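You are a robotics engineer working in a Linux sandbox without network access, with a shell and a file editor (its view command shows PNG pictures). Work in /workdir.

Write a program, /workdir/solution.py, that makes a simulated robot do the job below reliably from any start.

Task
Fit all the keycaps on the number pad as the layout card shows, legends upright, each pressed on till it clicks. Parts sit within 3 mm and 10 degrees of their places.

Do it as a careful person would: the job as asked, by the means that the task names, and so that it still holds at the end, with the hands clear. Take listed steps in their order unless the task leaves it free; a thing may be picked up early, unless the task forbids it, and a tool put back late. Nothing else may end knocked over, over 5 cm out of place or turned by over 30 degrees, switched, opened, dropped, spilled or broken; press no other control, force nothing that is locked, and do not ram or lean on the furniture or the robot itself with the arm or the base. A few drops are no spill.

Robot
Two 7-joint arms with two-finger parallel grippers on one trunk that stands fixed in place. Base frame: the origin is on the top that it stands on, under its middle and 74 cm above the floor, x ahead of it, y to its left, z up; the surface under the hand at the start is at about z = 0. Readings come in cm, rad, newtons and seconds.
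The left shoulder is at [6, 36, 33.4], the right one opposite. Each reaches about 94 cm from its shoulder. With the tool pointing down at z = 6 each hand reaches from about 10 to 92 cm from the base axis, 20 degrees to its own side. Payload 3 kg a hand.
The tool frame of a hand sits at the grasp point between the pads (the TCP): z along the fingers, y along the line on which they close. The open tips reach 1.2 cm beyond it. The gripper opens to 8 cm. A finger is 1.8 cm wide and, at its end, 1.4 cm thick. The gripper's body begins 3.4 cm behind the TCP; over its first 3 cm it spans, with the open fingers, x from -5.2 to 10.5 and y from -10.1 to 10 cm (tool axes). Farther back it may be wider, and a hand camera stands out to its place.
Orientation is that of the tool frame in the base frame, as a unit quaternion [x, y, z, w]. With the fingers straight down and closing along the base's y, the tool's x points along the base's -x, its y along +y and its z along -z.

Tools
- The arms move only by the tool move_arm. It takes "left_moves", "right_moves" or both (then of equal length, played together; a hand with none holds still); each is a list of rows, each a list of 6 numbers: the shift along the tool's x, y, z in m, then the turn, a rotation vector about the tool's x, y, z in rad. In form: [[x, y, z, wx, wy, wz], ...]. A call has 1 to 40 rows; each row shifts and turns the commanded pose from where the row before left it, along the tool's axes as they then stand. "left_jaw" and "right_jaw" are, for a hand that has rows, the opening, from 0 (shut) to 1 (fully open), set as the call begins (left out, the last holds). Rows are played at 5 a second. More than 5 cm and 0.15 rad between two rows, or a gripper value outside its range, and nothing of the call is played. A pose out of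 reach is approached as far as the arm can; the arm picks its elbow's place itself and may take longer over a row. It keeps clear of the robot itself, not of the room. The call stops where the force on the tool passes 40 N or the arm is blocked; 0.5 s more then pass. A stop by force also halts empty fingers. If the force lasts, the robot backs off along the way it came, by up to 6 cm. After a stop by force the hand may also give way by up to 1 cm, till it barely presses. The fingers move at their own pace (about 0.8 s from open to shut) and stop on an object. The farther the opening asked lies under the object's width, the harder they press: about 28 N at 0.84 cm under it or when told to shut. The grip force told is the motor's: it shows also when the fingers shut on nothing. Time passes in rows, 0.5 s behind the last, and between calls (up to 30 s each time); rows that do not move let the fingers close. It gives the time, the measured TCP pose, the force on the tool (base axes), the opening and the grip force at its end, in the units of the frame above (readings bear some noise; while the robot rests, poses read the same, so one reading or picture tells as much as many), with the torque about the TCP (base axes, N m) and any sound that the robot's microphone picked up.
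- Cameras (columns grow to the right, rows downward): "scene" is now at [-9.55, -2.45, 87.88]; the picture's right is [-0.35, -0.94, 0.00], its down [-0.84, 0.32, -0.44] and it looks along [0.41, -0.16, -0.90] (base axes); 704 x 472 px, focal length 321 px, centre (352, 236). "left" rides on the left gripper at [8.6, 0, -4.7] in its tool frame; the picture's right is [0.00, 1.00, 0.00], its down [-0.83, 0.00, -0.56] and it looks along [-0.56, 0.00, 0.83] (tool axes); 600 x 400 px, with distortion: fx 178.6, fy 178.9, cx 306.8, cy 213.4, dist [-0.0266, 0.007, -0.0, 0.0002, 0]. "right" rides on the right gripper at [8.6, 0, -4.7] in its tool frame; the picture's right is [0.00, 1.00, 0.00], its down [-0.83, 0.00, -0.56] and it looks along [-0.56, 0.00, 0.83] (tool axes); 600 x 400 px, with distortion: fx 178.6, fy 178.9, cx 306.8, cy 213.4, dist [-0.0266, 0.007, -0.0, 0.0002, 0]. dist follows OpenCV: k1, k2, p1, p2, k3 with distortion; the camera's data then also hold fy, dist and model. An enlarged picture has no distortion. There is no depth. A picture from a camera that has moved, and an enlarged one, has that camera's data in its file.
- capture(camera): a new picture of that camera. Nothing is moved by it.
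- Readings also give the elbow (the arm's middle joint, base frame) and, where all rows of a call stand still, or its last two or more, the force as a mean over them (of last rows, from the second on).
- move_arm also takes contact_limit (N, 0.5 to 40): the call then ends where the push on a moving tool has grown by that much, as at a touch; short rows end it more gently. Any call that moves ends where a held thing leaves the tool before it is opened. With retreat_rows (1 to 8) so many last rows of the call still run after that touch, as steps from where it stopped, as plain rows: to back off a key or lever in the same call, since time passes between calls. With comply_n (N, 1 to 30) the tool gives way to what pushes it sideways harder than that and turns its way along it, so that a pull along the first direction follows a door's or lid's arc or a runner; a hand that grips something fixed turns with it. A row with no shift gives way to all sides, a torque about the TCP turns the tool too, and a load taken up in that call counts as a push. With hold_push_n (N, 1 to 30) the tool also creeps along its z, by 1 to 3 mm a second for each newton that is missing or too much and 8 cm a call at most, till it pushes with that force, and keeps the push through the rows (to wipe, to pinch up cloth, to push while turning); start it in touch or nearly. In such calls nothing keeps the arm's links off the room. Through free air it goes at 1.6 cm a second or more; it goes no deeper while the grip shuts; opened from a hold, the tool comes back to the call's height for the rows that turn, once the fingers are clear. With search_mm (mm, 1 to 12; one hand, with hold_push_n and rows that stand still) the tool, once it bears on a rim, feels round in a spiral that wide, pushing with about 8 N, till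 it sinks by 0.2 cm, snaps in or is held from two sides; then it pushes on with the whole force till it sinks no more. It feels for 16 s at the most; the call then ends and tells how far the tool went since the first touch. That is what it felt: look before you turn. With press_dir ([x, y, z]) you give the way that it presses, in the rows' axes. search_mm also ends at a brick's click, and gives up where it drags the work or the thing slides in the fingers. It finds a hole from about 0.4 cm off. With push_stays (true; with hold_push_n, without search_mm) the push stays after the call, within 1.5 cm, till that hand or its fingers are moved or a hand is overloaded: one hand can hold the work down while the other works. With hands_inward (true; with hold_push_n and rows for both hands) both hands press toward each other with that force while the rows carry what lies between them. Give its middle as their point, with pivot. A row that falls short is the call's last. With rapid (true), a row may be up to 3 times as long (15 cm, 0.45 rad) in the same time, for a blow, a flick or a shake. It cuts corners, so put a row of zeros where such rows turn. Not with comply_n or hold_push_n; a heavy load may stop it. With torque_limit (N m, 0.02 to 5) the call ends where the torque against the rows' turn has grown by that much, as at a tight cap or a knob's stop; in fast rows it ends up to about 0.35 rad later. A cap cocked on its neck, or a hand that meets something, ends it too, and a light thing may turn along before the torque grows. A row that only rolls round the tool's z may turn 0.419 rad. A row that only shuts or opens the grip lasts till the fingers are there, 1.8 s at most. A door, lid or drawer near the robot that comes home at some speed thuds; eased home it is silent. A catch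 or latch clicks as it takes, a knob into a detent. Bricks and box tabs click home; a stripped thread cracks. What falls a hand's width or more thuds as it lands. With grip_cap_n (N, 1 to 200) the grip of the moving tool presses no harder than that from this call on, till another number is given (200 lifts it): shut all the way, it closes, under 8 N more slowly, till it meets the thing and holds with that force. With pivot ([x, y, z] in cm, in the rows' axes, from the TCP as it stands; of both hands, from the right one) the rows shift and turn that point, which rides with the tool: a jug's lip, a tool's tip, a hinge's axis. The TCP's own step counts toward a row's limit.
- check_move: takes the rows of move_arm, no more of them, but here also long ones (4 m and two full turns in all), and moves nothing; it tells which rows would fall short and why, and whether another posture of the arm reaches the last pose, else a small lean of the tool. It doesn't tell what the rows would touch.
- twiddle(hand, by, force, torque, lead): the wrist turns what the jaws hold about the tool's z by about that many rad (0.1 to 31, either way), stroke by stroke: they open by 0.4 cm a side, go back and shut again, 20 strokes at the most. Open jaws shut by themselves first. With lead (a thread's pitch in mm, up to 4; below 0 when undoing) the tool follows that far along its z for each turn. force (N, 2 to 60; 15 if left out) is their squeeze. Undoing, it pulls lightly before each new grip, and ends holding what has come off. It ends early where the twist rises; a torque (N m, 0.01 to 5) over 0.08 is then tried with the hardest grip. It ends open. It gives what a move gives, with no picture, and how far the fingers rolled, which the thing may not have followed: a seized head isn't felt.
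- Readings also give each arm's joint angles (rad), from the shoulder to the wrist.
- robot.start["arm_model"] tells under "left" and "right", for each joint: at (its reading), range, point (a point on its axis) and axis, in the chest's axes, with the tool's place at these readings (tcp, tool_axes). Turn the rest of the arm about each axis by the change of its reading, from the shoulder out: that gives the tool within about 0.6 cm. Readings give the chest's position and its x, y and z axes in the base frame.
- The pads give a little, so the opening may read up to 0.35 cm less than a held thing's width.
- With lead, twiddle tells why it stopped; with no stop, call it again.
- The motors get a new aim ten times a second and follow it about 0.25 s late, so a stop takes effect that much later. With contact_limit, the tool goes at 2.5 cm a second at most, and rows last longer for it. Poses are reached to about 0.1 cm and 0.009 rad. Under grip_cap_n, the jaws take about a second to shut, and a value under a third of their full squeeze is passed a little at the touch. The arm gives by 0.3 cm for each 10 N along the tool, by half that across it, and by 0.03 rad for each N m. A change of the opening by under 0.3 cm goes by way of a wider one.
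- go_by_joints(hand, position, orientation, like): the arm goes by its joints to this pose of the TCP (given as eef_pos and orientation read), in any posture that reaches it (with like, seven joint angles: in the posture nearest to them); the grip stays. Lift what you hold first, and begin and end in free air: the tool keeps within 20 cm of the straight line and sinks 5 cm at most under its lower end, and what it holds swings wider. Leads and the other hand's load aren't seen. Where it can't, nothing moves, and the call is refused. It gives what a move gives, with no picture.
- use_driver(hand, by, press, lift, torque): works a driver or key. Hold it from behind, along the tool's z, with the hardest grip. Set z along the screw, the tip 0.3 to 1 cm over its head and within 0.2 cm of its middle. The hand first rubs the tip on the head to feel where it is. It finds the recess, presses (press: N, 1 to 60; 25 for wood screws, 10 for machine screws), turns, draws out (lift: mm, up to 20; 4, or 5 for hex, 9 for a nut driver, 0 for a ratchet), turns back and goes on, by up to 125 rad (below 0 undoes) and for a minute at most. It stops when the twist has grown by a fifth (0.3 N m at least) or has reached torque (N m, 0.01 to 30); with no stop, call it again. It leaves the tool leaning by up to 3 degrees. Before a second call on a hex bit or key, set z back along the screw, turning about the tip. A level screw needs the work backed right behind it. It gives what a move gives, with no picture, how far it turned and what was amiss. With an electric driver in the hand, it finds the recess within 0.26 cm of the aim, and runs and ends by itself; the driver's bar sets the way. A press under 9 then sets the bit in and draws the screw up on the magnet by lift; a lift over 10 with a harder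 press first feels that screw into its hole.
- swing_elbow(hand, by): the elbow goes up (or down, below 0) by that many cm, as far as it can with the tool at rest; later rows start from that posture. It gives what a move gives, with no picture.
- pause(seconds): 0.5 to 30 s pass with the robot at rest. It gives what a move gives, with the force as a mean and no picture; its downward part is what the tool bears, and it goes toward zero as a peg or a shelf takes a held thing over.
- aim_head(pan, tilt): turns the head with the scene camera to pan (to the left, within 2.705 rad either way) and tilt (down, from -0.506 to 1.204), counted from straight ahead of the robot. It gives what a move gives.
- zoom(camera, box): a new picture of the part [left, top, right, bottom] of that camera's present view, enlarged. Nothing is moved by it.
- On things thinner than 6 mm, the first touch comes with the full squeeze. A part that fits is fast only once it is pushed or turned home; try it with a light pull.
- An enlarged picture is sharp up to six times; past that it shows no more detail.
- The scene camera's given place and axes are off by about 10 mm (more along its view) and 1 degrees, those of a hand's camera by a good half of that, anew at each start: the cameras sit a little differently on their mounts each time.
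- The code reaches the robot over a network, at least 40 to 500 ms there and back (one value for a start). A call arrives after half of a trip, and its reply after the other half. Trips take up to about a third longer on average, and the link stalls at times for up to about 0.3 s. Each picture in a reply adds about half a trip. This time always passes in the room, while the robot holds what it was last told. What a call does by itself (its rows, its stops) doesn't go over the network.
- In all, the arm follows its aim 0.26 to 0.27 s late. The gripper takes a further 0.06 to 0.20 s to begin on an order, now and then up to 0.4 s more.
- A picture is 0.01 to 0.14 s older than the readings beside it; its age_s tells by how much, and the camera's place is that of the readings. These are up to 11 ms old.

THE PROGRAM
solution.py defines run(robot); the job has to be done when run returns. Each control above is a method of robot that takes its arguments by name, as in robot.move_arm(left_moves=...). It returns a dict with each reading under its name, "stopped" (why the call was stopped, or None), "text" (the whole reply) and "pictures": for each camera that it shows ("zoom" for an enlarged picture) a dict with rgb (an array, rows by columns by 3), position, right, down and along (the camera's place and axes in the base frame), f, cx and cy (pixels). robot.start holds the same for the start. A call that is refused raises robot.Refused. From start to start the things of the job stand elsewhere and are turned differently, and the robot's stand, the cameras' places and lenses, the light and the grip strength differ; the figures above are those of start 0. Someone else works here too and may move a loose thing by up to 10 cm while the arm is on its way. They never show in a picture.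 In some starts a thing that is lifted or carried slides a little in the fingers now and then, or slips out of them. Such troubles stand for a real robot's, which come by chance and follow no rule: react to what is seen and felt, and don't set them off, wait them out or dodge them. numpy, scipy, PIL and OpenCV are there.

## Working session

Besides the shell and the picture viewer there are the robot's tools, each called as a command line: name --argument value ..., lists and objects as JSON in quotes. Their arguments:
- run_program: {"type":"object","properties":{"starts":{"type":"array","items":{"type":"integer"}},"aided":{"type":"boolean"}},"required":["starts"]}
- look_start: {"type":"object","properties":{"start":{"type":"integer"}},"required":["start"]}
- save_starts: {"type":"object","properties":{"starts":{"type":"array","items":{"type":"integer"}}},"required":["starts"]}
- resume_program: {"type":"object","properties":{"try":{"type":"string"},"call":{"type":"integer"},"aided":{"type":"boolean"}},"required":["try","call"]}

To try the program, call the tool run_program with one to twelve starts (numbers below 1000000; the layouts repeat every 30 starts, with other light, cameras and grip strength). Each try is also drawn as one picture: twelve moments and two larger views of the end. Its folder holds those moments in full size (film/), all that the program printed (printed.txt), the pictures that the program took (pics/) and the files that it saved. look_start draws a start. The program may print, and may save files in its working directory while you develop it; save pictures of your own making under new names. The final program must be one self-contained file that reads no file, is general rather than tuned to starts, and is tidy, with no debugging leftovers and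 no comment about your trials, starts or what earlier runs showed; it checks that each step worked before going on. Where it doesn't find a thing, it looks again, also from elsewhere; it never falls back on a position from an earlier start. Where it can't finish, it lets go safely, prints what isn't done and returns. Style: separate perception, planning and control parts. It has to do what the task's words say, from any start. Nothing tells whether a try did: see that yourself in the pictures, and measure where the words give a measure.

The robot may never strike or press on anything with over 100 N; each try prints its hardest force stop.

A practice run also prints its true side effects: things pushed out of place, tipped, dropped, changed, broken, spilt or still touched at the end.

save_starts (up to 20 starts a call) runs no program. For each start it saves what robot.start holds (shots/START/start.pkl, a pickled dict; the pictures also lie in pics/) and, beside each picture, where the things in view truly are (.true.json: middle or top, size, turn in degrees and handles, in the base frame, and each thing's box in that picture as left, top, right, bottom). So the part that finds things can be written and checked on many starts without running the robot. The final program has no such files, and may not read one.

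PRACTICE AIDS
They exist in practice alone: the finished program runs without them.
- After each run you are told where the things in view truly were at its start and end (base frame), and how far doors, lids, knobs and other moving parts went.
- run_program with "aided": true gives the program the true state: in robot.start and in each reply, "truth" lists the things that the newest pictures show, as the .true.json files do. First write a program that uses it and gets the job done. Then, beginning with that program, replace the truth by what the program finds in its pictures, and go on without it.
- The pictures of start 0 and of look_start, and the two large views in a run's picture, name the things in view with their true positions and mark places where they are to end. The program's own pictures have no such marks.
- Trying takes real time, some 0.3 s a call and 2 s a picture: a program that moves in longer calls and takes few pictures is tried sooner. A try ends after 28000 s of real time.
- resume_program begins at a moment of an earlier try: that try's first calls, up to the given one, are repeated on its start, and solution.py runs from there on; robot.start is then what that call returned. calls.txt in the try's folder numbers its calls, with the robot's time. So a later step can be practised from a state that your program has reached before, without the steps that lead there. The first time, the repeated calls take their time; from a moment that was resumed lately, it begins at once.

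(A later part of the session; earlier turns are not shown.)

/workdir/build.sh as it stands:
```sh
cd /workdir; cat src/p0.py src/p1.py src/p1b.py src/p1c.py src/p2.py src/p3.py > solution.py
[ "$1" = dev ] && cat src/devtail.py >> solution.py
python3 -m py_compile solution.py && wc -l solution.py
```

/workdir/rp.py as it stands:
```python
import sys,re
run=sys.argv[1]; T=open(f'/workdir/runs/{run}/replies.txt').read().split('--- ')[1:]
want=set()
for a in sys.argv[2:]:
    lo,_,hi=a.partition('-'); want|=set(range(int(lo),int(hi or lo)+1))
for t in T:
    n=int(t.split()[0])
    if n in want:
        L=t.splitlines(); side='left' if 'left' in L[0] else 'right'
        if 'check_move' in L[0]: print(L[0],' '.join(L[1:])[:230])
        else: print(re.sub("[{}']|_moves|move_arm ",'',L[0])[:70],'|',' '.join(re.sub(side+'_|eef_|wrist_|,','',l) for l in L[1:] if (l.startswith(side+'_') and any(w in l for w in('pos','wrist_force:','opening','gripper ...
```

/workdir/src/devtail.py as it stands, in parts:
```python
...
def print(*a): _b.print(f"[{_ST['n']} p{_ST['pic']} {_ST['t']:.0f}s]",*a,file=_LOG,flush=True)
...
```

```bash
cd /workdir; for r in 5010 5027; do grep -B6 -A5 "force on the tool" runs/046_start$r/log.txt | cut -c1-200; done; cat v45.py | head -40
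```

```text
[164 p39 247s]     lower 5 False pinch 1.26 F [0.3, -0.4, -1.0] 
[168 p39 252s]   held [-0.88, -0.0, 1.96] opening 1.39
[171 p40 255s]   track [0.0, 0.02, -0.19] 12
[177 p40 264s]     lower 4 False pinch 3.11 F [2.3, 0.3, 0.9] 
[177 p40 264s]   release [17.23, -2.61, 2.38] tilt 0 off [-0.04, 0.03, 0.14] opening 1.39
[181 p41 269s]   shows True 0.92 [-0.02, 0.12, 0.0] ('err', [-0.03, -0.03, -0.03], 3.2, 'tilt', 0)
[185 p41 277s] !! STOP stopped in row 17 (right hand): the force on the tool passed its limit at 40 N (the readin
[185 p41 277s]     lower 5 True pinch 3.09 F [0.1, -0.8, 0.1] click
[187 p41 280s] seat right seven [33.8, -27.3, 0.8] -174 tilt 0 (270, 15, 1.4, 0.12, [-0.71, 0.0], 0, '')
[190 p42 285s]   sight [33.7, -27.29, 0.4] -173.4 ('err', [0.0, 0.01, -0.03], -0.4, 'tilt', 0)
[192 p42 289s]     lower 5 False pinch 1.16 F [0.1, 0.2, -0.5] 
[195 p42 294s]   held [-0.82, -0.0, 1.91] opening 1.41
[191 p42 278s]   sight [36.51, 24.72, 0.4] 77.6 ('err', [0.01, 0.02, -0.03], 0.6, 'tilt', 0)
[194 p42 282s]     lower 5 False pinch 1.1 F [0.7, 0.1, 0.3] 
[196 p42 286s]   held [-0.86, -0.0, 1.92] opening 1.39
[199 p43 292s]   track [-0.01, -0.04, -0.1] 7
[202 p43 298s]     lower 4 False pinch 3.06 F [0.0, 2.1, 1.8] 
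[202 p43 298s]   release [25.49, 2.44, 2.37] tilt 0 off [-0.01, -0.06, 0.13] opening 1.39
[203 p43 299s] !! STOP stopped in row 1 (right hand): the force on the tool passed its limit at 40 N (the reading
[206 p44 302s]   shows True 0.92 [-0.0, -0.03, 0.0] ('err', [-0.0, -0.0, -0.03], 2.7, 'tilt', 0)
[210 p44 310s]     lower 5 True pinch 3.07 F [-0.4, 0.5, 1.8] click
[212 p44 313s] seat right dot [33.3, 34.1, 0.8] -8 tilt 0 (180, 15, 1.4, 0.12, [-0.71, 0.0], 0, '')
[215 p45 320s]   sight [33.52, 34.1, 0.0] -8.8 None
[217 p45 324s]     lower 5 False pinch 0.79 F [-0.8, 0.0, 1.2] 
import re,glob,sys,numpy as np
from scipy.spatial.transform import Rotation as R
rows=[]
for run in sum([sorted(glob.glob(f'runs/{r}_*')) for r in sys.argv[1:]],[]):
    B={int(b.split()[0]):b for b in open(run+'/replies.txt').read().split('--- ')[1:]}
    seated=[]
    for l in open(run+'/log.txt'):
        m=re.search(r'\] (seat|finish|fetch) (\w+) (\w+).*tilt \d+ \((\d+), (-?\d+)',l)
        if m: kind,side,name,twist,pitch=m.groups()
        m=re.match(r'\[(\d+) .*release (\[.*?\])',l)
        if m and kind=='seat' and eval(m[2])[2]>2:
            n=int(m[1]); g=lambda b,k:np.array(eval(re.search(side+'_'+k+r': (\[.*?\]|[\d.-]+)',b)[1]))
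            b0,b1,b2=B[n],B[n+1],B[n+2]
            q=R.from_quat(g(b0,'orientation')); z=(g(b0,'eef_pos')+q.apply([-.9,0,1.2]))[2]
            p=np.array(eval(m[2])); y=q.apply([0,1,0])
            nb=sum(abs(abs((s-p)@y)-1.9)<.3 and np.linalg.norm(s-p)<2.3 for s in seated); seated.append(p)
            rows.append((run[5:],n,name,int(pitch),nb,z,g(b1,'eef_pos')[2]-g(b0,'eef_pos')[2],float(g(b0,'opening')),float(g(b1,'opening')),float(g(b2,'opening')),np.linalg.norm(g(b1,'mean force')),g(b1,'mean force')[2]))
A=np.array([r[3:] for r in rows])
for nb in (0,1,2):
    a=A[A[:,1]==nb]; print('neighbours',nb,len(a))
    for nme,v in (('corner z',a[:,2]),('dz',a[:,3]),('open1',a[:,5]-a[:,4]),('open2',a[:,6]-a[:,4]),('F',a[:,7])): print('  ',nme,np.round(np.percentile(v,[0,5,50,95,100]),2))
for r in sorted(rows,key=lambda r:-r[-2])[:12]: print(r[:5],np.round(r[5:],2))
```

```bash
cd /workdir; sed -n '/^--- 185 /,/^--- 186 /p' runs/046_start5010/replies.txt | grep -v "^left\|chest\|head" | cut -c1-500; python3 rp.py 046_start5010 182-186; echo;  sed -n '/^--- 203 /,/^--- 204 /p' runs/046_start5027/replies.txt | grep -v "^left\|chest\|head"| cut -c1-500; python3 rp.py 046_start5027 200-206; grep -h -B3 "force on the tool" runs/04[0-6]*/log.txt | grep -v "^--" | cut -c1-150 | grep -v "held\|track"
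```

```text
--- 185 move_arm {'right_moves': 21, 'contact_limit': 5}
t: 277.0
right_eef_pos: [17.89, -2.57, 4.48]
right_orientation: [0.989, 0.067, 0.128, -0.009]
right_wrist_force: [0.1, -0.8, 0.1]
right_moment: [0.04, -0.03, -0.03]
right_opening: 1.31
right_gripper_force: 27.9
right_joint angles: [0.702, 0.253, 0.398, 2.717, -1.463, 0.307, -0.763]
right_elbow: [15.54, -23.67, 62.04]
right joints allow a turn about the tool's z of: [2.793, -2.793]
heard: snap
stops so far: 1, the hardest at 40 N
stopped in row 17 (right hand): the for
--- 186 move_arm {'right_moves': 4}
182 right: 3, grip_cap_n: 8, right_jaw: 0.0 | pos: [17.61 -2.7 7.17] force: [-0.9 0.4 -0.2] opening: 0.01 gripper_force: 21.6
183 right: 2 | pos: [17.86 -2.88 5.35] force: [0.1 0.3 0.3] opening: 0.01 gripper_force: 21.5
184 right: 1 | pos: [17.85 -2.65 5.3] force: [-0.3 -0.1 -0.7] opening: 0.01 gripper_force: 21.6
185 right: 21, contact_limit: 5 | pos: [17.89 -2.57 4.48] force: [0.1 -0.8 0.1] opening: 1.31 gripper_force: 27.9 heard: snap
186 right: 4 | pos: [17.89 -2.67 5.24] force: [-0.2 -0.6 -1.0] opening: 0.01 gripper_force: 0.1

--- 203 move_arm {'right_moves': 3, 'grip_cap_n': 8, 'right_jaw': 0.27375}
t: 299.0
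right_eef_pos: [25.11, 2.4, 4.49]
right_orientation: [0.003, 0.991, -0.003, -0.13]
right_wrist_force: [0.4, -0.7, 1.6]
right_mean force: [0.46, 2.35, 4.64]
right_moment: [0.0, -0.03, -0.02]
right_opening: 1.78
right_gripper_force: 0.4
right_joint angles: [0.759, 0.351, 0.293, 2.512, 0.286, 0.447, 0.78]
right_elbow: [17.62, -21.52, 60.54]
right joints allow a turn about the tool's z of: [1.571, -5.411]
stops so far: 
--- 204 move_arm {'right_moves': 4}
200 right: 3 | pos: [25.12 2.39 5.8] force: [-0.5 -0.3 0.7] opening: 1.39 gripper_force: 9.4
201 right: 1 | pos: [25.14 2.46 5.66] force: [0.4 1.1 -0.7] opening: 1.39 gripper_force: 9.1
202 right: 12, contact_limit: 4 | pos: [25.15 2.44 4.45] force: [0.0 2.1 1.8] opening: 1.39 gripper_force: 8.9
203 right: 3, grip_cap_n: 8, right_jaw: 0.27375 | pos: [25.11 2.4 4.49] force: [0.4 -0.7 1.6] opening: 1.78 gripper_force: 0.4
204 right: 4 | pos: [25.23 2.45 5.06] force: [0.2 0.4 0.0] opening: 1.47 gripper_force: 0.1
205 right: 3 | pos: [25.13 2.41 7.05] force: [-0.4 0.2 -0.3] opening: 1.47 gripper_force: 0.0
206 zoom camera: right, box: [230, 218, 377, 316] | 
[797 p106 1492s]     lower 4 False pinch 3.14 F [-1.3, 0.1, 0.8] 
[799 p106 1494s]   release [31.22, 10.66, 2.4] tilt 0 off [-0.04, 0.05, 0.16] opening 1.37
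[800 p106 1495s] !! STOP stopped in row 1 (right hand): the force on the tool passed its limit at 40 N (the reading
[233 p46 403s]     lower 4 False pinch 3.13 F [-0.3, 1.0, 0.7] 
[233 p46 403s]   release [16.92, 4.43, 2.44] tilt 1 off [0.04, -0.01, 0.2] opening 1.38
[234 p46 404s] !! STOP stopped in row 1 (right hand): the force on the tool passed its limit at 40 N (the reading
[567 p86 830s]     lower 4 False pinch 3.11 F [0.3, 0.6, 1.4] 
[567 p86 830s]   release [23.57, -2.46, 2.41] tilt 0 off [-0.02, -0.03, 0.17] opening 1.41
[568 p86 831s] !! STOP stopped in row 1 (left hand): the force on the tool passed its limit at 40 N (the readings
[177 p40 264s]     lower 4 False pinch 3.11 F [2.3, 0.3, 0.9] 
[177 p40 264s]   release [17.23, -2.61, 2.38] tilt 0 off [-0.04, 0.03, 0.14] opening 1.39
[181 p41 269s]   shows True 0.92 [-0.02, 0.12, 0.0] ('err', [-0.03, -0.03, -0.03], 3.2, 'tilt', 0)
[185 p41 277s] !! STOP stopped in row 17 (right hand): the force on the tool passed its limit at 40 N (the readin
[202 p43 298s]     lower 4 False pinch 3.06 F [0.0, 2.1, 1.8] 
[202 p43 298s]   release [25.49, 2.44, 2.37] tilt 0 off [-0.01, -0.06, 0.13] opening 1.39
[203 p43 299s] !! STOP stopped in row 1 (right hand): the force on the tool passed its limit at 40 N (the reading
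```

```bash
cd /workdir; ls runs/046_start5010 | grep -v pkl | head -20; grep -n -i "force on the tool" -r runs/046_start5010/*.txt runs/046_start5027/*.txt | cut -c1-700; sed -n 183,188p runs/046_start5010/calls.txt | cut -c1-400
```

```text
calls.txt
film
film.png
log.txt
pics
printed.txt
replies.txt
solution.py
runs/046_start5010/log.txt:41:[185 p41 277s] !! STOP stopped in row 17 (right hand): the force on the tool passed its limit at 40 N (the readin
runs/046_start5010/replies.txt:1230:stopped in row 21 (right hand): the force on the tool changed by as much as was asked; 
runs/046_start5010/replies.txt:1732:stopped in row 19 (right hand): the force on the tool changed by as much as was ask
runs/046_start5010/replies.txt:2300:stopped in row 20 (right hand): the force on the tool changed by as much as was aske
runs/046_start5010/replies.txt:8225:stopped in row 18 (left hand): the force on the tool ch
runs/046_start5010/replies.txt:8999:stopped in row 12 (right hand): the force on the tool 
runs/046_start5010/replies.txt:9452:stopped in row 14 (right hand): the force on the tool cha
runs/046_start5010/replies.txt:9977:stopped in row 11 (right hand): the force on the tool chang
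runs/046_start5010/replies.txt:11062:stopped in row 12 (left hand): the force on the tool
runs/046_start5010/replies.txt:13066:stopped in row 12 (left hand): the force on the tool
runs/046_start5027/log.txt:49:[203 p43 299s] !! STOP stopped in row 1 (right hand): the force on the tool passed its limit at 40 N (the reading
runs/046_start5027/replies.txt:1340:stopped in row 19 (right hand): the force on the tool changed by as much as w
runs/046_start5027/replies.txt:1820:stopped in row 18 (right hand): the force on the tool changed by as much as was a
runs/046_start5027/replies.txt:2344:stopped in row 20 (right hand): the force on the tool changed by as much a
runs/046_start5027/replies.txt:2846:stopped in row 20 (right hand): the force on the tool changed by as much as 
runs/046_start5027/replies.txt:7624:stopped in row 9 (left hand): the force on the tool changed by
runs/046_start5027/replies.txt:8557:stopped in row 12 (left hand): the force on the tool ch
183 272.1 s move_arm
184 273.0 s move_arm
185 277.0 s move_arm
186 279.1 s move_arm
187 280.2 s move_arm
188 281.4 s check_move
```

```bash
cd /workdir; mkdir -p old/src_047pre; cp src/p*.py src/devtail.py old/src_047pre/; cat > solution.py <<'E'
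def run(robot):
    r=robot.move_arm(right_moves=[[0.0]*6]*3,grip_cap_n=8,right_jaw=0.27375)
    print('\n'.join(l for l in r['text'].splitlines() if not l.startswith(('left','chest','head','right_joint','right_elbow'))))
    r=robot.pause(seconds=1.0)
    print('\n'.join(l for l in r['text'].splitlines() if not l.startswith(('left','chest','head','right_joint','right_elbow'))))
E
```

```text
(no output)
```

resume_program --try "046_start5027" --call 202

```text
start 5027: the program ran to its end; ended at 299 s after 2 calls; force stops 0; side effects: np enter is still touched; np zero is still touched; picture: runs/048_start5027/film.png
truly, at the start (base frame, cm): number pad middle [27.8, 3.5, 1.1], turned -90.0 degrees; slash keycap middle [45.0, 30.2, 0.6], turned -85.0 degrees; star keycap middle [18.9, -24.5, 0.6], turned 11.0 degrees; minus keycap middle [38.2, 3.9, 0.6], turned -136.0 degrees; seven keycap middle [33.4, -17.5, 1.0], turned -173.0 degrees; eight keycap middle [34.4, -30.0, 0.6], turned -150.0 degrees; nine keycap middle [42.9, 19.1, 0.6], turned 159.0 degrees; plus keycap middle [15.4, -3.4, 0.6], turned 14.0 degrees; four keycap middle [31.8, -25.0, 0.6], turned 43.0 degrees; five keycap middle [22.9, 13.1, 1.0], turned -114.0 degrees; six keycap middle [13.3, 7.1, 0.6], turned 58.0 degrees; one keycap middle [40.0, 13.0, 0.6], turned -169.0 degrees; two keycap middle [42.3, 2.7, 0.6], turned -13.0 degrees; three keycap middle [36.5, 24.7, 1.0], turned 77.0 degrees; enter keycap middle [26.3, 18.9, 1.0], turned -96.0 degrees; zero keycap middle [23.3, -12.6, 1.0], turned -86.0 degrees
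truly, at the end (base frame, cm): number pad middle [27.8, 3.4, 1.1], turned -90.0 degrees; num lock keycap middle [17.8, 35.8, 0.6], turned 34.0 degrees; slash keycap middle [45.0, 30.2, 0.6], turned -85.0 degrees; star keycap middle [18.9, -24.5, 0.6], turned 11.0 degrees; minus keycap middle [38.2, 3.9, 0.6], turned -136.0 degrees; seven keycap middle [29.3, 6.3, 2.8], turned -87.0 degrees; eight keycap middle [29.3, 4.4, 2.8], turned -90.0 degrees; nine keycap middle [42.9, 19.1, 0.6], turned 159.0 degrees; plus keycap middle [15.4, -3.4, 0.6], turned 14.0 degrees; four keycap middle [31.8, -25.0, 0.6], turned 43.0 degrees; five keycap middle [22.9, 13.1, 1.0], turned -114.0 degrees; six keycap middle [13.3, 7.1, 0.6], turned 58.0 degrees; one keycap middle [40.0, 13.0, 0.6], turned -169.0 degrees; two keycap middle [42.3, 2.7, 0.6], turned -13.0 degrees; three keycap middle [25.5, 2.5, 3.0], turned -86.0 degrees; enter keycap middle [24.5, 0.5, 2.4], turned -90.0 degrees
t: 297.7
right_eef_pos: [25.19, 2.34, 4.43]
right_orientation: [0.002, 0.992, 0.0, -0.129]
right_wrist_force: [0.8, 0.7, 3.6]
right_mean force: [0.29, 1.23, 2.47]
right_moment: [0.01, -0.03, 0.02]
right_opening: 2.2
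right_gripper_force: 0.0
right joints allow a turn about the tool's z of: [1.571, -5.411]
t: 299.4
right_eef_pos: [25.18, 2.33, 4.43]
right_orientation: [0.002, 0.992, 0.0, -0.129]
right_wrist_force: [0.7, 1.1, 2.1]
right_mean force: [0.92, 0.97, 2.54]
right_moment: [-0.03, 0.01, 0.03]
right_opening: 2.2
right_gripper_force: 0.0
```

```bash
cd /workdir; sh build.sh dev; awk 'length>120{print FILENAME": "FNR": "length}' src/p*.py
```

```text
2029 solution.py
```

run_program --starts '[5025,5030,5029,5031,5032,5033,5035,5038,5039,5043,5045,5049]' --aided true

```text
start 5025: the program ran to its end; ended at 1148 s after 732 calls; force stops 0; side effects: none; picture: runs/049_start5025/film.png
truly, at the start (base frame, cm): number pad middle [27.8, 3.5, 1.1], turned -90.0 degrees; num lock keycap middle [41.6, 16.7, 0.6], turned 143.0 degrees; slash keycap middle [41.7, 8.0, 0.6], turned 117.0 degrees; star keycap middle [18.9, -1.2, 0.6], turned 50.0 degrees; minus keycap middle [18.5, -5.3, 0.6], turned 87.0 degrees; eight keycap middle [42.1, -29.7, 0.6], turned -170.0 degrees; nine keycap middle [24.3, 13.6, 1.0], turned -135.0 degrees; plus keycap middle [14.9, -19.7, 0.6], turned -18.0 degrees; five keycap middle [14.3, -3.2, 0.6], turned -43.0 degrees; six keycap middle [38.5, 3.8, 0.6], turned 76.0 degrees; one keycap middle [32.2, 20.7, 1.0], turned 74.0 degrees; two keycap middle [16.9, 8.7, 0.6], turned -55.0 degrees; three keycap middle [19.1, 21.9, 0.6], turned 45.0 degrees; enter keycap middle [11.8, 2.9, 0.6], turned -16.0 degrees; zero keycap middle [25.5, -13.9, 1.0], turned -87.0 degrees; dot keycap middle [24.1, 24.0, 1.0], turned -117.0 degrees
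truly, at the end (base frame, cm): number pad middle [27.8, 3.5, 1.1], turned -90.0 degrees; num lock keycap middle [31.2, 6.4, 2.8], turned -90.0 degrees; slash keycap middle [31.2, 4.5, 2.8], turned -92.0 degrees; star keycap middle [31.2, 2.5, 2.8], turned -89.0 degrees; minus keycap middle [31.2, 0.6, 2.8], turned -92.0 degrees; seven keycap middle [29.3, 6.4, 2.8], turned -90.0 degrees; eight keycap middle [29.3, 4.5, 2.8], turned -90.0 degrees; nine keycap middle [29.3, 2.6, 2.8], turned -90.0 degrees; plus keycap middle [28.3, 0.6, 2.8], turned -90.0 degrees; four keycap middle [27.4, 6.4, 2.8], turned -90.0 degrees; five keycap middle [27.4, 4.5, 2.8], turned -91.0 degrees; six keycap middle [27.4, 2.6, 2.8], turned -90.0 degrees; one keycap middle [25.5, 6.4, 2.8], turned -91.0 degrees; two keycap middle [25.5, 4.5, 2.8], turned -91.0 degrees; three keycap middle [25.5, 2.6, 2.8], turned -93.0 degrees; enter keycap middle [24.5, 0.7, 2.8], turned -93.0 degrees
2 events; [732 p110 1148s] All the caps are fitted.
[732 p110 1148s] real 876

start 5030: the program ran to its end; ended at 291 s after 223 calls; force stops 0; side effects: none; picture: runs/049_start5030/film.png
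truly, at the start (base frame, cm): number pad middle [27.8, 3.5, 1.1], turned -90.0 degrees; star keycap middle [17.2, -14.8, 0.6], turned 169.0 degrees; seven keycap middle [37.5, -19.8, 1.0], turned -169.0 degrees; eight keycap middle [23.2, -32.0, 0.6], turned 95.0 degrees; plus keycap middle [22.1, -21.8, 0.6], turned 173.0 degrees; one keycap middle [13.9, 10.5, 0.6], turned -19.0 degrees; two keycap middle [11.7, 4.0, 0.6], turned -98.0 degrees; three keycap middle [41.0, 5.5, 0.6], turned -98.0 degrees; enter keycap middle [42.0, -0.2, 0.6], turned 11.0 degrees; zero keycap middle [27.1, -15.6, 1.0], turned -82.0 degrees; dot keycap middle [42.2, 9.9, 0.6], turned 84.0 degrees; layout card middle [55.1, 5.3, 13.3], turned -92.0 degrees; cap tray middle [32.4, -15.3, 0.5], turned -86.0 degrees
truly, at the end (base frame, cm): number pad middle [27.8, 3.5, 1.1], turned -90.0 degrees; num lock keycap middle [31.9, 32.9, 0.6], turned -75.0 degrees; slash keycap middle [36.4, 4.4, 0.6], turned 164.0 degrees; star keycap middle [17.2, -14.8, 0.6], turned 169.0 degrees; minus keycap middle [14.3, -2.7, 0.6], turned 27.0 degrees; seven keycap middle [37.5, -19.8, 1.0], turned -169.0 degrees; eight keycap middle [23.2, -32.0, 0.6], turned 95.0 degrees; nine keycap middle [15.1, 26.8, 0.6], turned -106.0 degrees; plus keycap middle [22.1, -21.8, 0.6], turned 173.0 degrees; four keycap middle [33.7, -16.5, 1.0], turned -46.0 degrees; five keycap middle [24.5, 25.4, 1.0], turned -141.0 degrees; six keycap middle [20.4, 32.9, 0.6], turned 105.0 degrees; one keycap middle [13.9, 10.5, 0.6], turned -19.0 degrees; two keycap middle [11.7, 4.0, 0.6], turned -98.0 degrees; three keycap middle [41.0, 5.5, 0.6], turned -98.0 degrees; enter keycap middle [42.0, -0.2, 0.6], turned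 11.0 degrees
truly, parts that move: stem slides from 0 (shut) to 4 (open) mm: -0 at the start, -0 to -0 on the way, -0 at the end
4 events; n 1; row 1, column 2; row 1, column 3; row 2, column 1; row 2, column 2; row 2, column 3; row 3, column 1; row 3, column 2; row 3, column 3; row 4, column 1; row 4, column 2; row 4, column 3; row 1, column 4; row 2, column 4; row 4, column 4; row 5, column 1; row 5, column 3
[223 p83 290s] real 251

start 5029: the program ran to its end; ended at 1129 s after 717 calls; force stops 0; side effects: none; picture: runs/049_start5029/film.png
truly, at the start (base frame, cm): number pad middle [20.1, -7.3, 1.1], turned -106.0 degrees; num lock keycap middle [14.6, 3.7, 0.6], turned -150.0 degrees; slash keycap middle [40.8, 16.0, 0.6], turned -17.0 degrees; star keycap middle [35.1, -5.6, 0.6], turned 60.0 degrees; minus keycap middle [38.6, -10.0, 0.6], turned -81.0 degrees; seven keycap middle [34.6, -28.4, 1.0], turned -173.0 degrees; eight keycap middle [45.0, -28.7, 0.6], turned 109.0 degrees; plus keycap middle [28.9, -23.2, 1.0], turned -20.0 degrees; four keycap middle [42.3, -22.9, 0.6], turned -177.0 degrees; five keycap middle [26.9, 12.6, 1.0], turned -82.0 degrees; six keycap middle [10.0, 22.4, 0.6], turned -84.0 degrees; one keycap middle [22.3, 15.2, 1.0], turned 111.0 degrees; two keycap middle [13.9, -17.8, 0.6], turned -44.0 degrees; three keycap middle [20.3, 23.5, 0.6], turned 108.0 degrees; enter keycap middle [40.4, -4.9, 0.6], turned -164.0 degrees; zero keycap middle [24.5, -23.4, 1.0], turned -87.0 degrees
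truly, at the end (base frame, cm): number pad middle [20.1, -7.3, 1.1], turned -106.0 degrees; num lock keycap middle [24.2, -5.5, 2.8], turned -105.0 degrees; slash keycap middle [23.7, -7.3, 2.8], turned -106.0 degrees; star keycap middle [23.1, -9.2, 2.8], turned -106.0 degrees; minus keycap middle [22.6, -11.0, 2.8], turned -105.0 degrees; seven keycap middle [22.3, -5.0, 2.8], turned -106.0 degrees; eight keycap middle [21.8, -6.8, 2.8], turned -105.0 degrees; nine keycap middle [21.3, -8.6, 2.8], turned -105.0 degrees; plus keycap middle [19.9, -10.2, 2.8], turned -106.0 degrees; four keycap middle [20.5, -4.5, 2.8], turned -105.0 degrees; five keycap middle [20.0, -6.3, 2.8], turned -109.0 degrees; six keycap middle [19.5, -8.1, 2.8], turned -105.0 degrees; one keycap middle [18.7, -3.9, 2.8], turned -107.0 degrees; two keycap middle [18.2, -5.8, 2.8], turned -106.0 degrees; three keycap middle [17.6, -7.6, 2.8], turned -106.0 degrees; enter keycap middle [16.2, -9.2, 2.8], turned -106.0 degrees
3 events; [717 p101 1129s] All the caps are fitted.
[717 p101 1129s] real 847

start 5031: the program ran to its end; ended at 1112 s after 676 calls; force stops 0; side effects: none; picture: runs/049_start5031/film.png
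truly, at the start (base frame, cm): number pad middle [27.8, 3.5, 1.1], turned -90.0 degrees; num lock keycap middle [13.4, 0.8, 0.6], turned -171.0 degrees; slash keycap middle [40.4, 13.1, 0.6], turned 69.0 degrees; star keycap middle [12.0, 9.7, 0.6], turned -147.0 degrees; minus keycap middle [17.0, -21.8, 0.6], turned -164.0 degrees; seven keycap middle [34.6, -18.4, 1.0], turned -173.0 degrees; eight keycap middle [37.4, 2.9, 0.6], turned 13.0 degrees; nine keycap middle [30.5, 28.5, 1.0], turned -152.0 degrees; plus keycap middle [11.3, -24.9, 0.6], turned -19.0 degrees; four keycap middle [17.3, 1.8, 0.6], turned -158.0 degrees; five keycap middle [43.6, 1.3, 0.6], turned -143.0 degrees; six keycap middle [43.6, 23.5, 0.6], turned 40.0 degrees; one keycap middle [16.8, 22.2, 0.6], turned 36.0 degrees; two keycap middle [36.5, -11.4, 1.0], turned -148.0 degrees; three keycap middle [15.1, 14.0, 0.6], turned 167.0 degrees; enter keycap middle [25.5, 20.9, 1.0], turned -32.0 degrees
truly, at the end (base frame, cm): number pad middle [27.8, 3.5, 1.1], turned -90.0 degrees; num lock keycap middle [31.2, 6.4, 2.8], turned -91.0 degrees; slash keycap middle [31.2, 4.4, 2.8], turned -90.0 degrees; star keycap middle [31.2, 2.5, 2.8], turned -90.0 degrees; minus keycap middle [31.2, 0.6, 2.8], turned -91.0 degrees; seven keycap middle [29.3, 6.4, 2.8], turned -90.0 degrees; eight keycap middle [29.3, 4.4, 2.8], turned -90.0 degrees; nine keycap middle [29.3, 2.5, 2.8], turned -87.0 degrees; plus keycap middle [28.3, 0.6, 2.8], turned -92.0 degrees; four keycap middle [27.4, 6.4, 2.8], turned -90.0 degrees; five keycap middle [27.4, 4.4, 2.8], turned -89.0 degrees; six keycap middle [27.4, 2.5, 2.8], turned -90.0 degrees; one keycap middle [25.5, 6.4, 2.8], turned -90.0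 degrees; two keycap middle [25.5, 4.4, 2.8], turned -88.0 degrees; three keycap middle [25.5, 2.5, 2.8], turned -90.0 degrees; enter keycap middle [24.5, 0.6, 2.8], turned -90.0 degrees
0 events; [676 p97 1112s] All the caps are fitted.
[676 p97 1112s] real 845

start 5032: the program ran to its end; ended at 966 s after 598 calls; force stops 0; side effects: none; picture: runs/049_start5032/film.png
truly, at the start (base frame, cm): number pad middle [22.8, -1.5, 1.1], turned -90.0 degrees; num lock keycap middle [5.5, 11.6, 0.6], turned 156.0 degrees; slash keycap middle [10.4, 16.1, 0.6], turned -59.0 degrees; star keycap middle [10.2, -19.7, 0.6], turned -65.0 degrees; minus keycap middle [37.0, -12.9, 0.6], turned 5.0 degrees; seven keycap middle [29.6, -23.4, 1.0], turned -173.0 degrees; eight keycap middle [9.1, -13.7, 0.6], turned -111.0 degrees; nine keycap middle [19.7, 10.7, 1.0], turned 31.0 degrees; plus keycap middle [33.8, -6.0, 0.6], turned 19.0 degrees; four keycap middle [13.0, -12.8, 0.6], turned -86.0 degrees; five keycap middle [35.0, 21.7, 0.6], turned 177.0 degrees; six keycap middle [23.8, 10.8, 1.0], turned -12.0 degrees; one keycap middle [36.6, 5.2, 0.6], turned 44.0 degrees; two keycap middle [13.3, -2.1, 0.6], turned 169.0 degrees; three keycap middle [27.7, 9.4, 1.0], turned -174.0 degrees; enter keycap middle [37.0, 16.1, 0.6], turned 163.0 degrees
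truly, at the end (base frame, cm): number pad middle [22.9, -1.4, 1.1], turned -91.0 degrees; num lock keycap middle [26.3, 1.4, 2.8], turned -91.0 degrees; slash keycap middle [26.3, -0.5, 2.8], turned -93.0 degrees; star keycap middle [26.2, -2.4, 2.8], turned -91.0 degrees; minus keycap middle [26.2, -4.3, 2.8], turned -91.0 degrees; seven keycap middle [24.4, 1.4, 2.8], turned -90.0 degrees; eight keycap middle [24.4, -0.5, 2.8], turned -89.0 degrees; nine keycap middle [24.3, -2.4, 2.8], turned -91.0 degrees; plus keycap middle [23.4, -4.2, 2.8], turned -91.0 degrees; four keycap middle [22.5, 1.5, 2.8], turned -89.0 degrees; five keycap middle [22.5, -0.4, 2.8], turned -91.0 degrees; six keycap middle [22.4, -2.3, 2.8], turned -92.0 degrees; one keycap middle [20.6, 1.5, 2.8], turned -87.0 degrees; two keycap middle [20.6, -0.4, 2.8], turned -88.0 degrees; three keycap middle [20.5, -2.3, 2.8], turned -91.0 degrees; enter keycap middle [19.5, -4.2, 2.8], turned -90.0 degrees
1 events; [598 p90 966s] All the caps are fitted.
[598 p90 966s] real 737

start 5033: the program ran to its end; ended at 1311 s after 707 calls; force stops 0; side effects: none; picture: runs/049_start5033/film.png
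truly, at the start (base frame, cm): number pad middle [27.8, 13.5, 1.1], turned -90.0 degrees; num lock keycap middle [44.7, 30.1, 0.6], turned 151.0 degrees; slash keycap middle [14.5, 22.6, 0.6], turned -135.0 degrees; star keycap middle [7.2, 7.2, 0.6], turned -76.0 degrees; minus keycap middle [16.0, -15.5, 0.6], turned -16.0 degrees; seven keycap middle [35.1, -9.6, 1.0], turned -172.0 degrees; eight keycap middle [38.1, -15.4, 0.6], turned 91.0 degrees; nine keycap middle [23.7, 35.0, 1.0], turned 180.0 degrees; plus keycap middle [25.9, 1.0, 1.0], turned -104.0 degrees; four keycap middle [31.1, -1.8, 1.0], turned 133.0 degrees; five keycap middle [42.6, 18.6, 0.6], turned -97.0 degrees; six keycap middle [22.9, 24.5, 1.0], turned 0.0 degrees; one keycap middle [42.1, 25.8, 0.6], turned 73.0 degrees; two keycap middle [19.7, 3.9, 0.6], turned -13.0 degrees; three keycap middle [42.0, 37.4, 0.6], turned -92.0 degrees; enter keycap middle [40.9, 13.3, 0.6], turned 63.0 degrees
truly, at the end (base frame, cm): number pad middle [27.7, 13.5, 1.1], turned -90.0 degrees; num lock keycap middle [31.2, 16.4, 2.8], turned -90.0 degrees; slash keycap middle [31.1, 14.5, 2.8], turned -90.0 degrees; star keycap middle [31.1, 12.6, 2.8], turned -90.0 degrees; minus keycap middle [31.1, 10.7, 2.8], turned -90.0 degrees; seven keycap middle [29.2, 16.4, 2.8], turned -90.0 degrees; eight keycap middle [29.2, 14.5, 2.8], turned -90.0 degrees; nine keycap middle [29.2, 12.6, 2.8], turned -90.0 degrees; plus keycap middle [28.3, 10.7, 2.8], turned -89.0 degrees; four keycap middle [27.3, 16.4, 2.8], turned -90.0 degrees; five keycap middle [27.3, 14.5, 2.8], turned -92.0 degrees; six keycap middle [27.3, 12.6, 2.8], turned -91.0 degrees; one keycap middle [25.4, 16.4, 2.8], turned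 -91.0 degrees; two keycap middle [25.4, 14.5, 2.8], turned -93.0 degrees; three keycap middle [25.4, 12.6, 2.8], turned -90.0 degrees; enter keycap middle [24.5, 10.7, 2.8], turned -91.0 degrees
2 events; [707 p98 1311s] All the caps are fitted.
[707 p98 1311s] real 903

start 5035: the program ran to its end; ended at 1346 s after 707 calls; force stops 0; side effects: none; picture: runs/049_start5035/film.png
truly, at the start (base frame, cm): number pad middle [15.5, -1.9, 1.1], turned -90.0 degrees; num lock keycap middle [26.7, 12.6, 1.0], turned 171.0 degrees; slash keycap middle [37.0, 21.3, 1.0], turned -139.0 degrees; star keycap middle [30.6, -0.7, 0.6], turned -120.0 degrees; minus keycap middle [46.3, -28.0, 0.6], turned -158.0 degrees; seven keycap middle [33.8, -25.2, 1.0], turned -176.0 degrees; eight keycap middle [35.6, -6.2, 0.6], turned 95.0 degrees; nine keycap middle [34.6, 16.5, 1.0], turned 34.0 degrees; plus keycap middle [6.7, -22.1, 0.6], turned 108.0 degrees; four keycap middle [24.5, -32.3, 0.6], turned -100.0 degrees; five keycap middle [12.7, -15.3, 0.6], turned 98.0 degrees; six keycap middle [14.9, 11.3, 0.6], turned 48.0 degrees; one keycap middle [22.0, 27.5, 0.6], turned 176.0 degrees; two keycap middle [30.8, -14.7, 1.0], turned 171.0 degrees; three keycap middle [25.0, 1.0, 0.6], turned -137.0 degrees; enter keycap middle [10.5, 19.5, 0.6], turned -151.0 degrees
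truly, at the end (base frame, cm): number pad middle [15.5, -1.8, 1.1], turned -90.0 degrees; num lock keycap middle [19.0, 1.0, 2.8], turned -91.0 degrees; slash keycap middle [18.9, -0.9, 2.8], turned -92.0 degrees; star keycap middle [18.9, -2.8, 2.8], turned -90.0 degrees; minus keycap middle [18.9, -4.7, 2.8], turned -91.0 degrees; seven keycap middle [17.0, 1.0, 2.8], turned -90.0 degrees; eight keycap middle [17.0, -0.9, 2.8], turned -90.0 degrees; nine keycap middle [17.0, -2.8, 2.8], turned -92.0 degrees; plus keycap middle [16.1, -4.7, 2.8], turned -93.0 degrees; four keycap middle [15.1, 1.0, 2.8], turned -90.0 degrees; five keycap middle [15.1, -0.9, 2.8], turned -90.0 degrees; six keycap middle [15.1, -2.8, 2.8], turned -90.0 degrees; one keycap middle [13.2, 1.0, 2.8], turned -88.0 degrees; two keycap middle [13.2, -0.9, 2.8], turned -90.0 degrees; three keycap middle [13.2, -2.8, 2.8], turned -91.0 degrees; enter keycap middle [12.3, -4.7, 2.8], turned -92.0 degrees
1 events; [707 p104 1346s] All the caps are fitted.
[707 p104 1346s] real 954

start 5038: the program ran to its end; ended at 1361 s after 738 calls; force stops 0; side effects: none; picture: runs/049_start5038/film.png
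truly, at the start (base frame, cm): number pad middle [15.6, 3.1, 1.1], turned -77.0 degrees; num lock keycap middle [36.8, 23.7, 1.0], turned -3.0 degrees; slash keycap middle [32.1, 31.7, 0.6], turned 163.0 degrees; star keycap middle [17.0, -13.5, 0.6], turned -138.0 degrees; minus keycap middle [31.2, 2.0, 0.6], turned 167.0 degrees; seven keycap middle [34.6, -18.4, 1.0], turned -173.0 degrees; eight keycap middle [32.6, -28.8, 0.6], turned 15.0 degrees; nine keycap middle [19.4, 28.1, 0.6], turned -115.0 degrees; plus keycap middle [27.0, -21.0, 1.0], turned -86.0 degrees; four keycap middle [28.5, -26.2, 0.6], turned 1.0 degrees; five keycap middle [27.5, 7.3, 0.6], turned 140.0 degrees; six keycap middle [42.7, 25.7, 0.6], turned -64.0 degrees; one keycap middle [12.2, 22.8, 0.6], turned 101.0 degrees; two keycap middle [29.4, -13.1, 1.0], turned -120.0 degrees; three keycap middle [36.5, 6.1, 0.6], turned 114.0 degrees; enter keycap middle [23.8, 26.1, 1.0], turned 163.0 degrees
truly, at the end (base frame, cm): number pad middle [15.6, 3.1, 1.1], turned -77.0 degrees; num lock keycap middle [18.3, 6.7, 2.8], turned -78.0 degrees; slash keycap middle [18.7, 4.8, 2.8], turned -76.0 degrees; star keycap middle [19.1, 2.9, 2.8], turned -78.0 degrees; minus keycap middle [19.5, 1.1, 2.8], turned -77.0 degrees; seven keycap middle [16.4, 6.2, 2.8], turned -78.0 degrees; eight keycap middle [16.8, 4.4, 2.8], turned -79.0 degrees; nine keycap middle [17.2, 2.5, 2.8], turned -79.0 degrees; plus keycap middle [16.7, 0.5, 2.8], turned -77.0 degrees; four keycap middle [14.5, 5.8, 2.8], turned -77.0 degrees; five keycap middle [15.0, 4.0, 2.8], turned -76.0 degrees; six keycap middle [15.4, 2.1, 2.8], turned -75.0 degrees; one keycap middle [12.7, 5.4, 2.8], turned -77.0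 degrees; two keycap middle [13.1, 3.5, 2.8], turned -77.0 degrees; three keycap middle [13.5, 1.7, 2.8], turned -74.0 degrees; enter keycap middle [13.0, -0.4, 2.8], turned -77.0 degrees
2 events; [738 p112 1361s] All the caps are fitted.
[738 p112 1361s] real 986

start 5039: the program ran to its end; ended at 1081 s after 663 calls; force stops 0; side effects: none; picture: runs/049_start5039/film.png
truly, at the start (base frame, cm): number pad middle [27.8, 3.5, 1.1], turned -90.0 degrees; num lock keycap middle [37.3, 0.4, 0.6], turned -119.0 degrees; slash keycap middle [41.7, 25.1, 0.6], turned -13.0 degrees; star keycap middle [43.3, -16.0, 0.6], turned -36.0 degrees; minus keycap middle [21.4, -28.1, 0.6], turned 148.0 degrees; seven keycap middle [34.6, -18.4, 1.0], turned -173.0 degrees; eight keycap middle [14.4, 10.5, 0.6], turned 166.0 degrees; nine keycap middle [29.3, 33.0, 0.6], turned 59.0 degrees; plus keycap middle [46.4, -27.2, 0.6], turned -105.0 degrees; four keycap middle [37.2, -12.4, 1.0], turned -31.0 degrees; five keycap middle [28.0, 13.4, 1.0], turned 166.0 degrees; six keycap middle [40.8, 7.8, 0.6], turned -156.0 degrees; one keycap middle [9.2, 14.4, 0.6], turned -81.0 degrees; two keycap middle [26.8, -25.8, 0.6], turned 0.0 degrees; three keycap middle [28.9, 21.2, 1.0], turned -62.0 degrees; enter keycap middle [23.0, 17.9, 1.0], turned -89.0 degrees
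truly, at the end (base frame, cm): number pad middle [27.8, 3.5, 1.1], turned -90.0 degrees; num lock keycap middle [31.2, 6.4, 2.8], turned -90.0 degrees; slash keycap middle [31.2, 4.5, 2.8], turned -90.0 degrees; star keycap middle [31.2, 2.5, 2.8], turned -91.0 degrees; minus keycap middle [31.2, 0.6, 2.8], turned -88.0 degrees; seven keycap middle [29.3, 6.4, 2.8], turned -90.0 degrees; eight keycap middle [29.3, 4.5, 2.8], turned -90.0 degrees; nine keycap middle [29.3, 2.5, 2.8], turned -90.0 degrees; plus keycap middle [28.3, 0.6, 2.8], turned -90.0 degrees; four keycap middle [27.4, 6.4, 2.8], turned -90.0 degrees; five keycap middle [27.4, 4.5, 2.8], turned -89.0 degrees; six keycap middle [27.4, 2.5, 2.8], turned -90.0 degrees; one keycap middle [25.5, 6.4, 2.8], turned -90.0 degrees; two keycap middle [25.5, 4.5, 2.8], turned -90.0 degrees; three keycap middle [25.5, 2.5, 2.8], turned -90.0 degrees; enter keycap middle [24.5, 0.6, 2.8], turned -90.0 degrees
0 events; [663 p97 1081s] All the caps are fitted.
[663 p97 1081s] real 818

start 5043: the program ran to its end; ended at 1035 s after 643 calls; force stops 1, the hardest at 40 N; side effects: none; picture: runs/049_start5043/film.png
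truly, at the start (base frame, cm): number pad middle [27.8, -6.5, 1.1], turned -90.0 degrees; num lock keycap middle [43.3, 16.7, 0.6], turned -31.0 degrees; slash keycap middle [15.3, -11.7, 0.6], turned -159.0 degrees; star keycap middle [17.3, -31.0, 0.6], turned -57.0 degrees; minus keycap middle [36.8, -11.3, 0.6], turned -138.0 degrees; seven keycap middle [34.2, -28.4, 1.0], turned -175.0 degrees; eight keycap middle [44.5, -30.4, 0.6], turned -11.0 degrees; nine keycap middle [38.0, -6.3, 0.6], turned 137.0 degrees; plus keycap middle [42.1, -21.0, 0.6], turned -173.0 degrees; four keycap middle [31.6, -36.9, 0.6], turned -158.0 degrees; five keycap middle [14.6, 2.3, 0.6], turned 137.0 degrees; six keycap middle [42.6, -8.5, 0.6], turned -168.0 degrees; one keycap middle [24.1, 21.9, 0.6], turned -79.0 degrees; two keycap middle [39.9, -31.0, 0.6], turned -161.0 degrees; three keycap middle [34.7, 9.1, 1.0], turned -46.0 degrees; enter keycap middle [28.1, 4.2, 1.0], turned 12.0 degrees
truly, at the end (base frame, cm): number pad middle [27.9, -6.5, 1.1], turned -90.0 degrees; num lock keycap middle [31.2, -3.7, 2.8], turned -89.0 degrees; slash keycap middle [31.3, -5.6, 2.8], turned -89.0 degrees; star keycap middle [31.3, -7.5, 2.8], turned -90.0 degrees; minus keycap middle [31.3, -9.4, 2.8], turned -90.0 degrees; seven keycap middle [29.3, -3.7, 2.8], turned -91.0 degrees; eight keycap middle [29.4, -5.6, 2.8], turned -90.0 degrees; nine keycap middle [29.4, -7.5, 2.8], turned -91.0 degrees; plus keycap middle [28.4, -9.4, 2.8], turned -92.0 degrees; four keycap middle [27.4, -3.7, 2.8], turned -90.0 degrees; five keycap middle [27.5, -5.6, 2.8], turned -90.0 degrees; six keycap middle [27.5, -7.5, 2.8], turned -90.0 degrees; one keycap middle [25.5,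 -3.7, 2.8], turned -89.0 degrees; two keycap middle [25.5, -5.6, 2.8], turned -88.0 degrees; three keycap middle [25.6, -7.5, 2.8], turned -90.0 degrees; enter keycap middle [24.6, -9.4, 2.8], turned -90.0 degrees
2 events; [643 p96 1035s] All the caps are fitted.
[643 p96 1035s] real 786

start 5045: the program ran to its end; ended at 956 s after 653 calls; force stops 0; side effects: none; picture: runs/049_start5045/film.png
truly, at the start (base frame, cm): number pad middle [37.0, 6.6, 1.1], turned 87.0 degrees; num lock keycap middle [43.2, 28.0, 0.6], turned -14.0 degrees; slash keycap middle [29.9, 14.9, 0.6], turned -125.0 degrees; star keycap middle [25.5, -25.7, 0.6], turned -77.0 degrees; minus keycap middle [36.2, -4.8, 1.0], turned -100.0 degrees; seven keycap middle [34.6, -13.4, 1.0], turned -173.0 degrees; eight keycap middle [14.4, -19.6, 0.6], turned 68.0 degrees; plus keycap middle [24.7, -1.7, 1.0], turned -2.0 degrees; four keycap middle [17.2, -15.4, 0.6], turned -32.0 degrees; five keycap middle [25.2, 12.2, 0.6], turned -31.0 degrees; one keycap middle [30.2, 26.3, 1.0], turned -126.0 degrees; three keycap middle [9.2, 14.2, 0.6], turned 31.0 degrees; enter keycap middle [29.4, 21.8, 1.0], turned -62.0 degrees; zero keycap middle [24.5, -8.4, 1.0], turned -87.0 degrees; knurled knob middle [44.2, 44.0, 1.2], turned -90.0 degrees; layout card middle [57.9, 1.9, 13.3], turned -91.0 degrees
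truly, at the end (base frame, cm): number pad middle [37.0, 6.7, 1.1], turned 87.0 degrees; num lock keycap middle [33.5, 4.0, 2.8], turned 88.0 degrees; slash keycap middle [33.6, 5.9, 2.8], turned 88.0 degrees; star keycap middle [33.7, 7.8, 2.8], turned 85.0 degrees; minus keycap middle [33.8, 9.7, 2.8], turned 88.0 degrees; seven keycap middle [35.4, 3.9, 2.8], turned 86.0 degrees; eight keycap middle [35.5, 5.8, 2.8], turned 84.0 degrees; nine keycap middle [35.6, 7.7, 2.8], turned 87.0 degrees; plus keycap middle [36.6, 9.6, 2.8], turned 87.0 degrees; four keycap middle [37.3, 3.8, 2.8], turned 87.0 degrees; five keycap middle [37.4, 5.7, 2.8], turned 87.0 degrees; six keycap middle [37.5, 7.6, 2.8], turned 86.0 degrees; one keycap middle [39.2, 3.7, 2.8], turned 85.0 degrees; two keycap middle [39.3, 5.6, 2.8], turned 87.0 degrees; three keycap middle [39.4, 7.5, 2.8], turned 87.0 degrees; enter keycap middle [40.4, 9.4, 2.8], turned 87.0 degrees
truly, parts that move: stem slides from 0 (shut) to 4 (open) mm: -0 at the start, -0 to 1.4 on the way, -0 at the end
1 events; [653 p96 956s] All the caps are fitted.
[653 p96 956s] real 722

start 5049: the program ran to its end; ended at 1059 s after 672 calls; force stops 0; side effects: none; picture: runs/049_start5049/film.png
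truly, at the start (base frame, cm): number pad middle [27.8, 3.5, 1.1], turned -90.0 degrees; num lock keycap middle [37.2, 25.0, 1.0], turned 177.0 degrees; slash keycap middle [19.5, -1.4, 0.6], turned -85.0 degrees; star keycap middle [12.1, -25.5, 0.6], turned 123.0 degrees; minus keycap middle [12.7, -2.0, 0.6], turned -138.0 degrees; seven keycap middle [34.6, -18.4, 1.0], turned -173.0 degrees; eight keycap middle [36.5, -14.1, 1.0], turned -136.0 degrees; nine keycap middle [42.6, 11.5, 0.6], turned 56.0 degrees; plus keycap middle [7.4, -7.3, 0.6], turned -138.0 degrees; four keycap middle [16.2, -11.6, 0.6], turned -63.0 degrees; five keycap middle [37.8, 9.2, 0.6], turned 66.0 degrees; six keycap middle [23.2, 19.8, 1.0], turned 39.0 degrees; one keycap middle [28.9, 31.8, 0.6], turned 166.0 degrees; two keycap middle [44.2, -16.3, 0.6], turned 12.0 degrees; three keycap middle [3.8, 24.8, 0.6], turned 99.0 degrees; enter keycap middle [17.0, 5.1, 0.6], turned 167.0 degrees
truly, at the end (base frame, cm): number pad middle [27.8, 3.5, 1.1], turned -90.0 degrees; num lock keycap middle [31.2, 6.4, 2.8], turned -91.0 degrees; slash keycap middle [31.2, 4.5, 2.8], turned -92.0 degrees; star keycap middle [31.2, 2.6, 2.8], turned -91.0 degrees; minus keycap middle [31.2, 0.7, 2.8], turned -92.0 degrees; seven keycap middle [29.3, 6.4, 2.8], turned -90.0 degrees; eight keycap middle [29.3, 4.5, 2.8], turned -90.0 degrees; nine keycap middle [29.3, 2.6, 2.8], turned -89.0 degrees; plus keycap middle [28.4, 0.7, 2.8], turned -90.0 degrees; four keycap middle [27.4, 6.4, 2.8], turned -91.0 degrees; five keycap middle [27.4, 4.5, 2.8], turned -91.0 degrees; six keycap middle [27.4, 2.6, 2.8], turned -90.0 degrees; one keycap middle [25.5, 6.4, 2.8], turned -90.0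 degrees; two keycap middle [25.5, 4.5, 2.8], turned -90.0 degrees; three keycap middle [25.5, 2.6, 2.8], turned -90.0 degrees; enter keycap middle [24.5, 0.7, 2.8], turned -89.0 degrees
0 events; [672 p99 1059s] All the caps are fitted.
[672 p99 1059s] real 859
```

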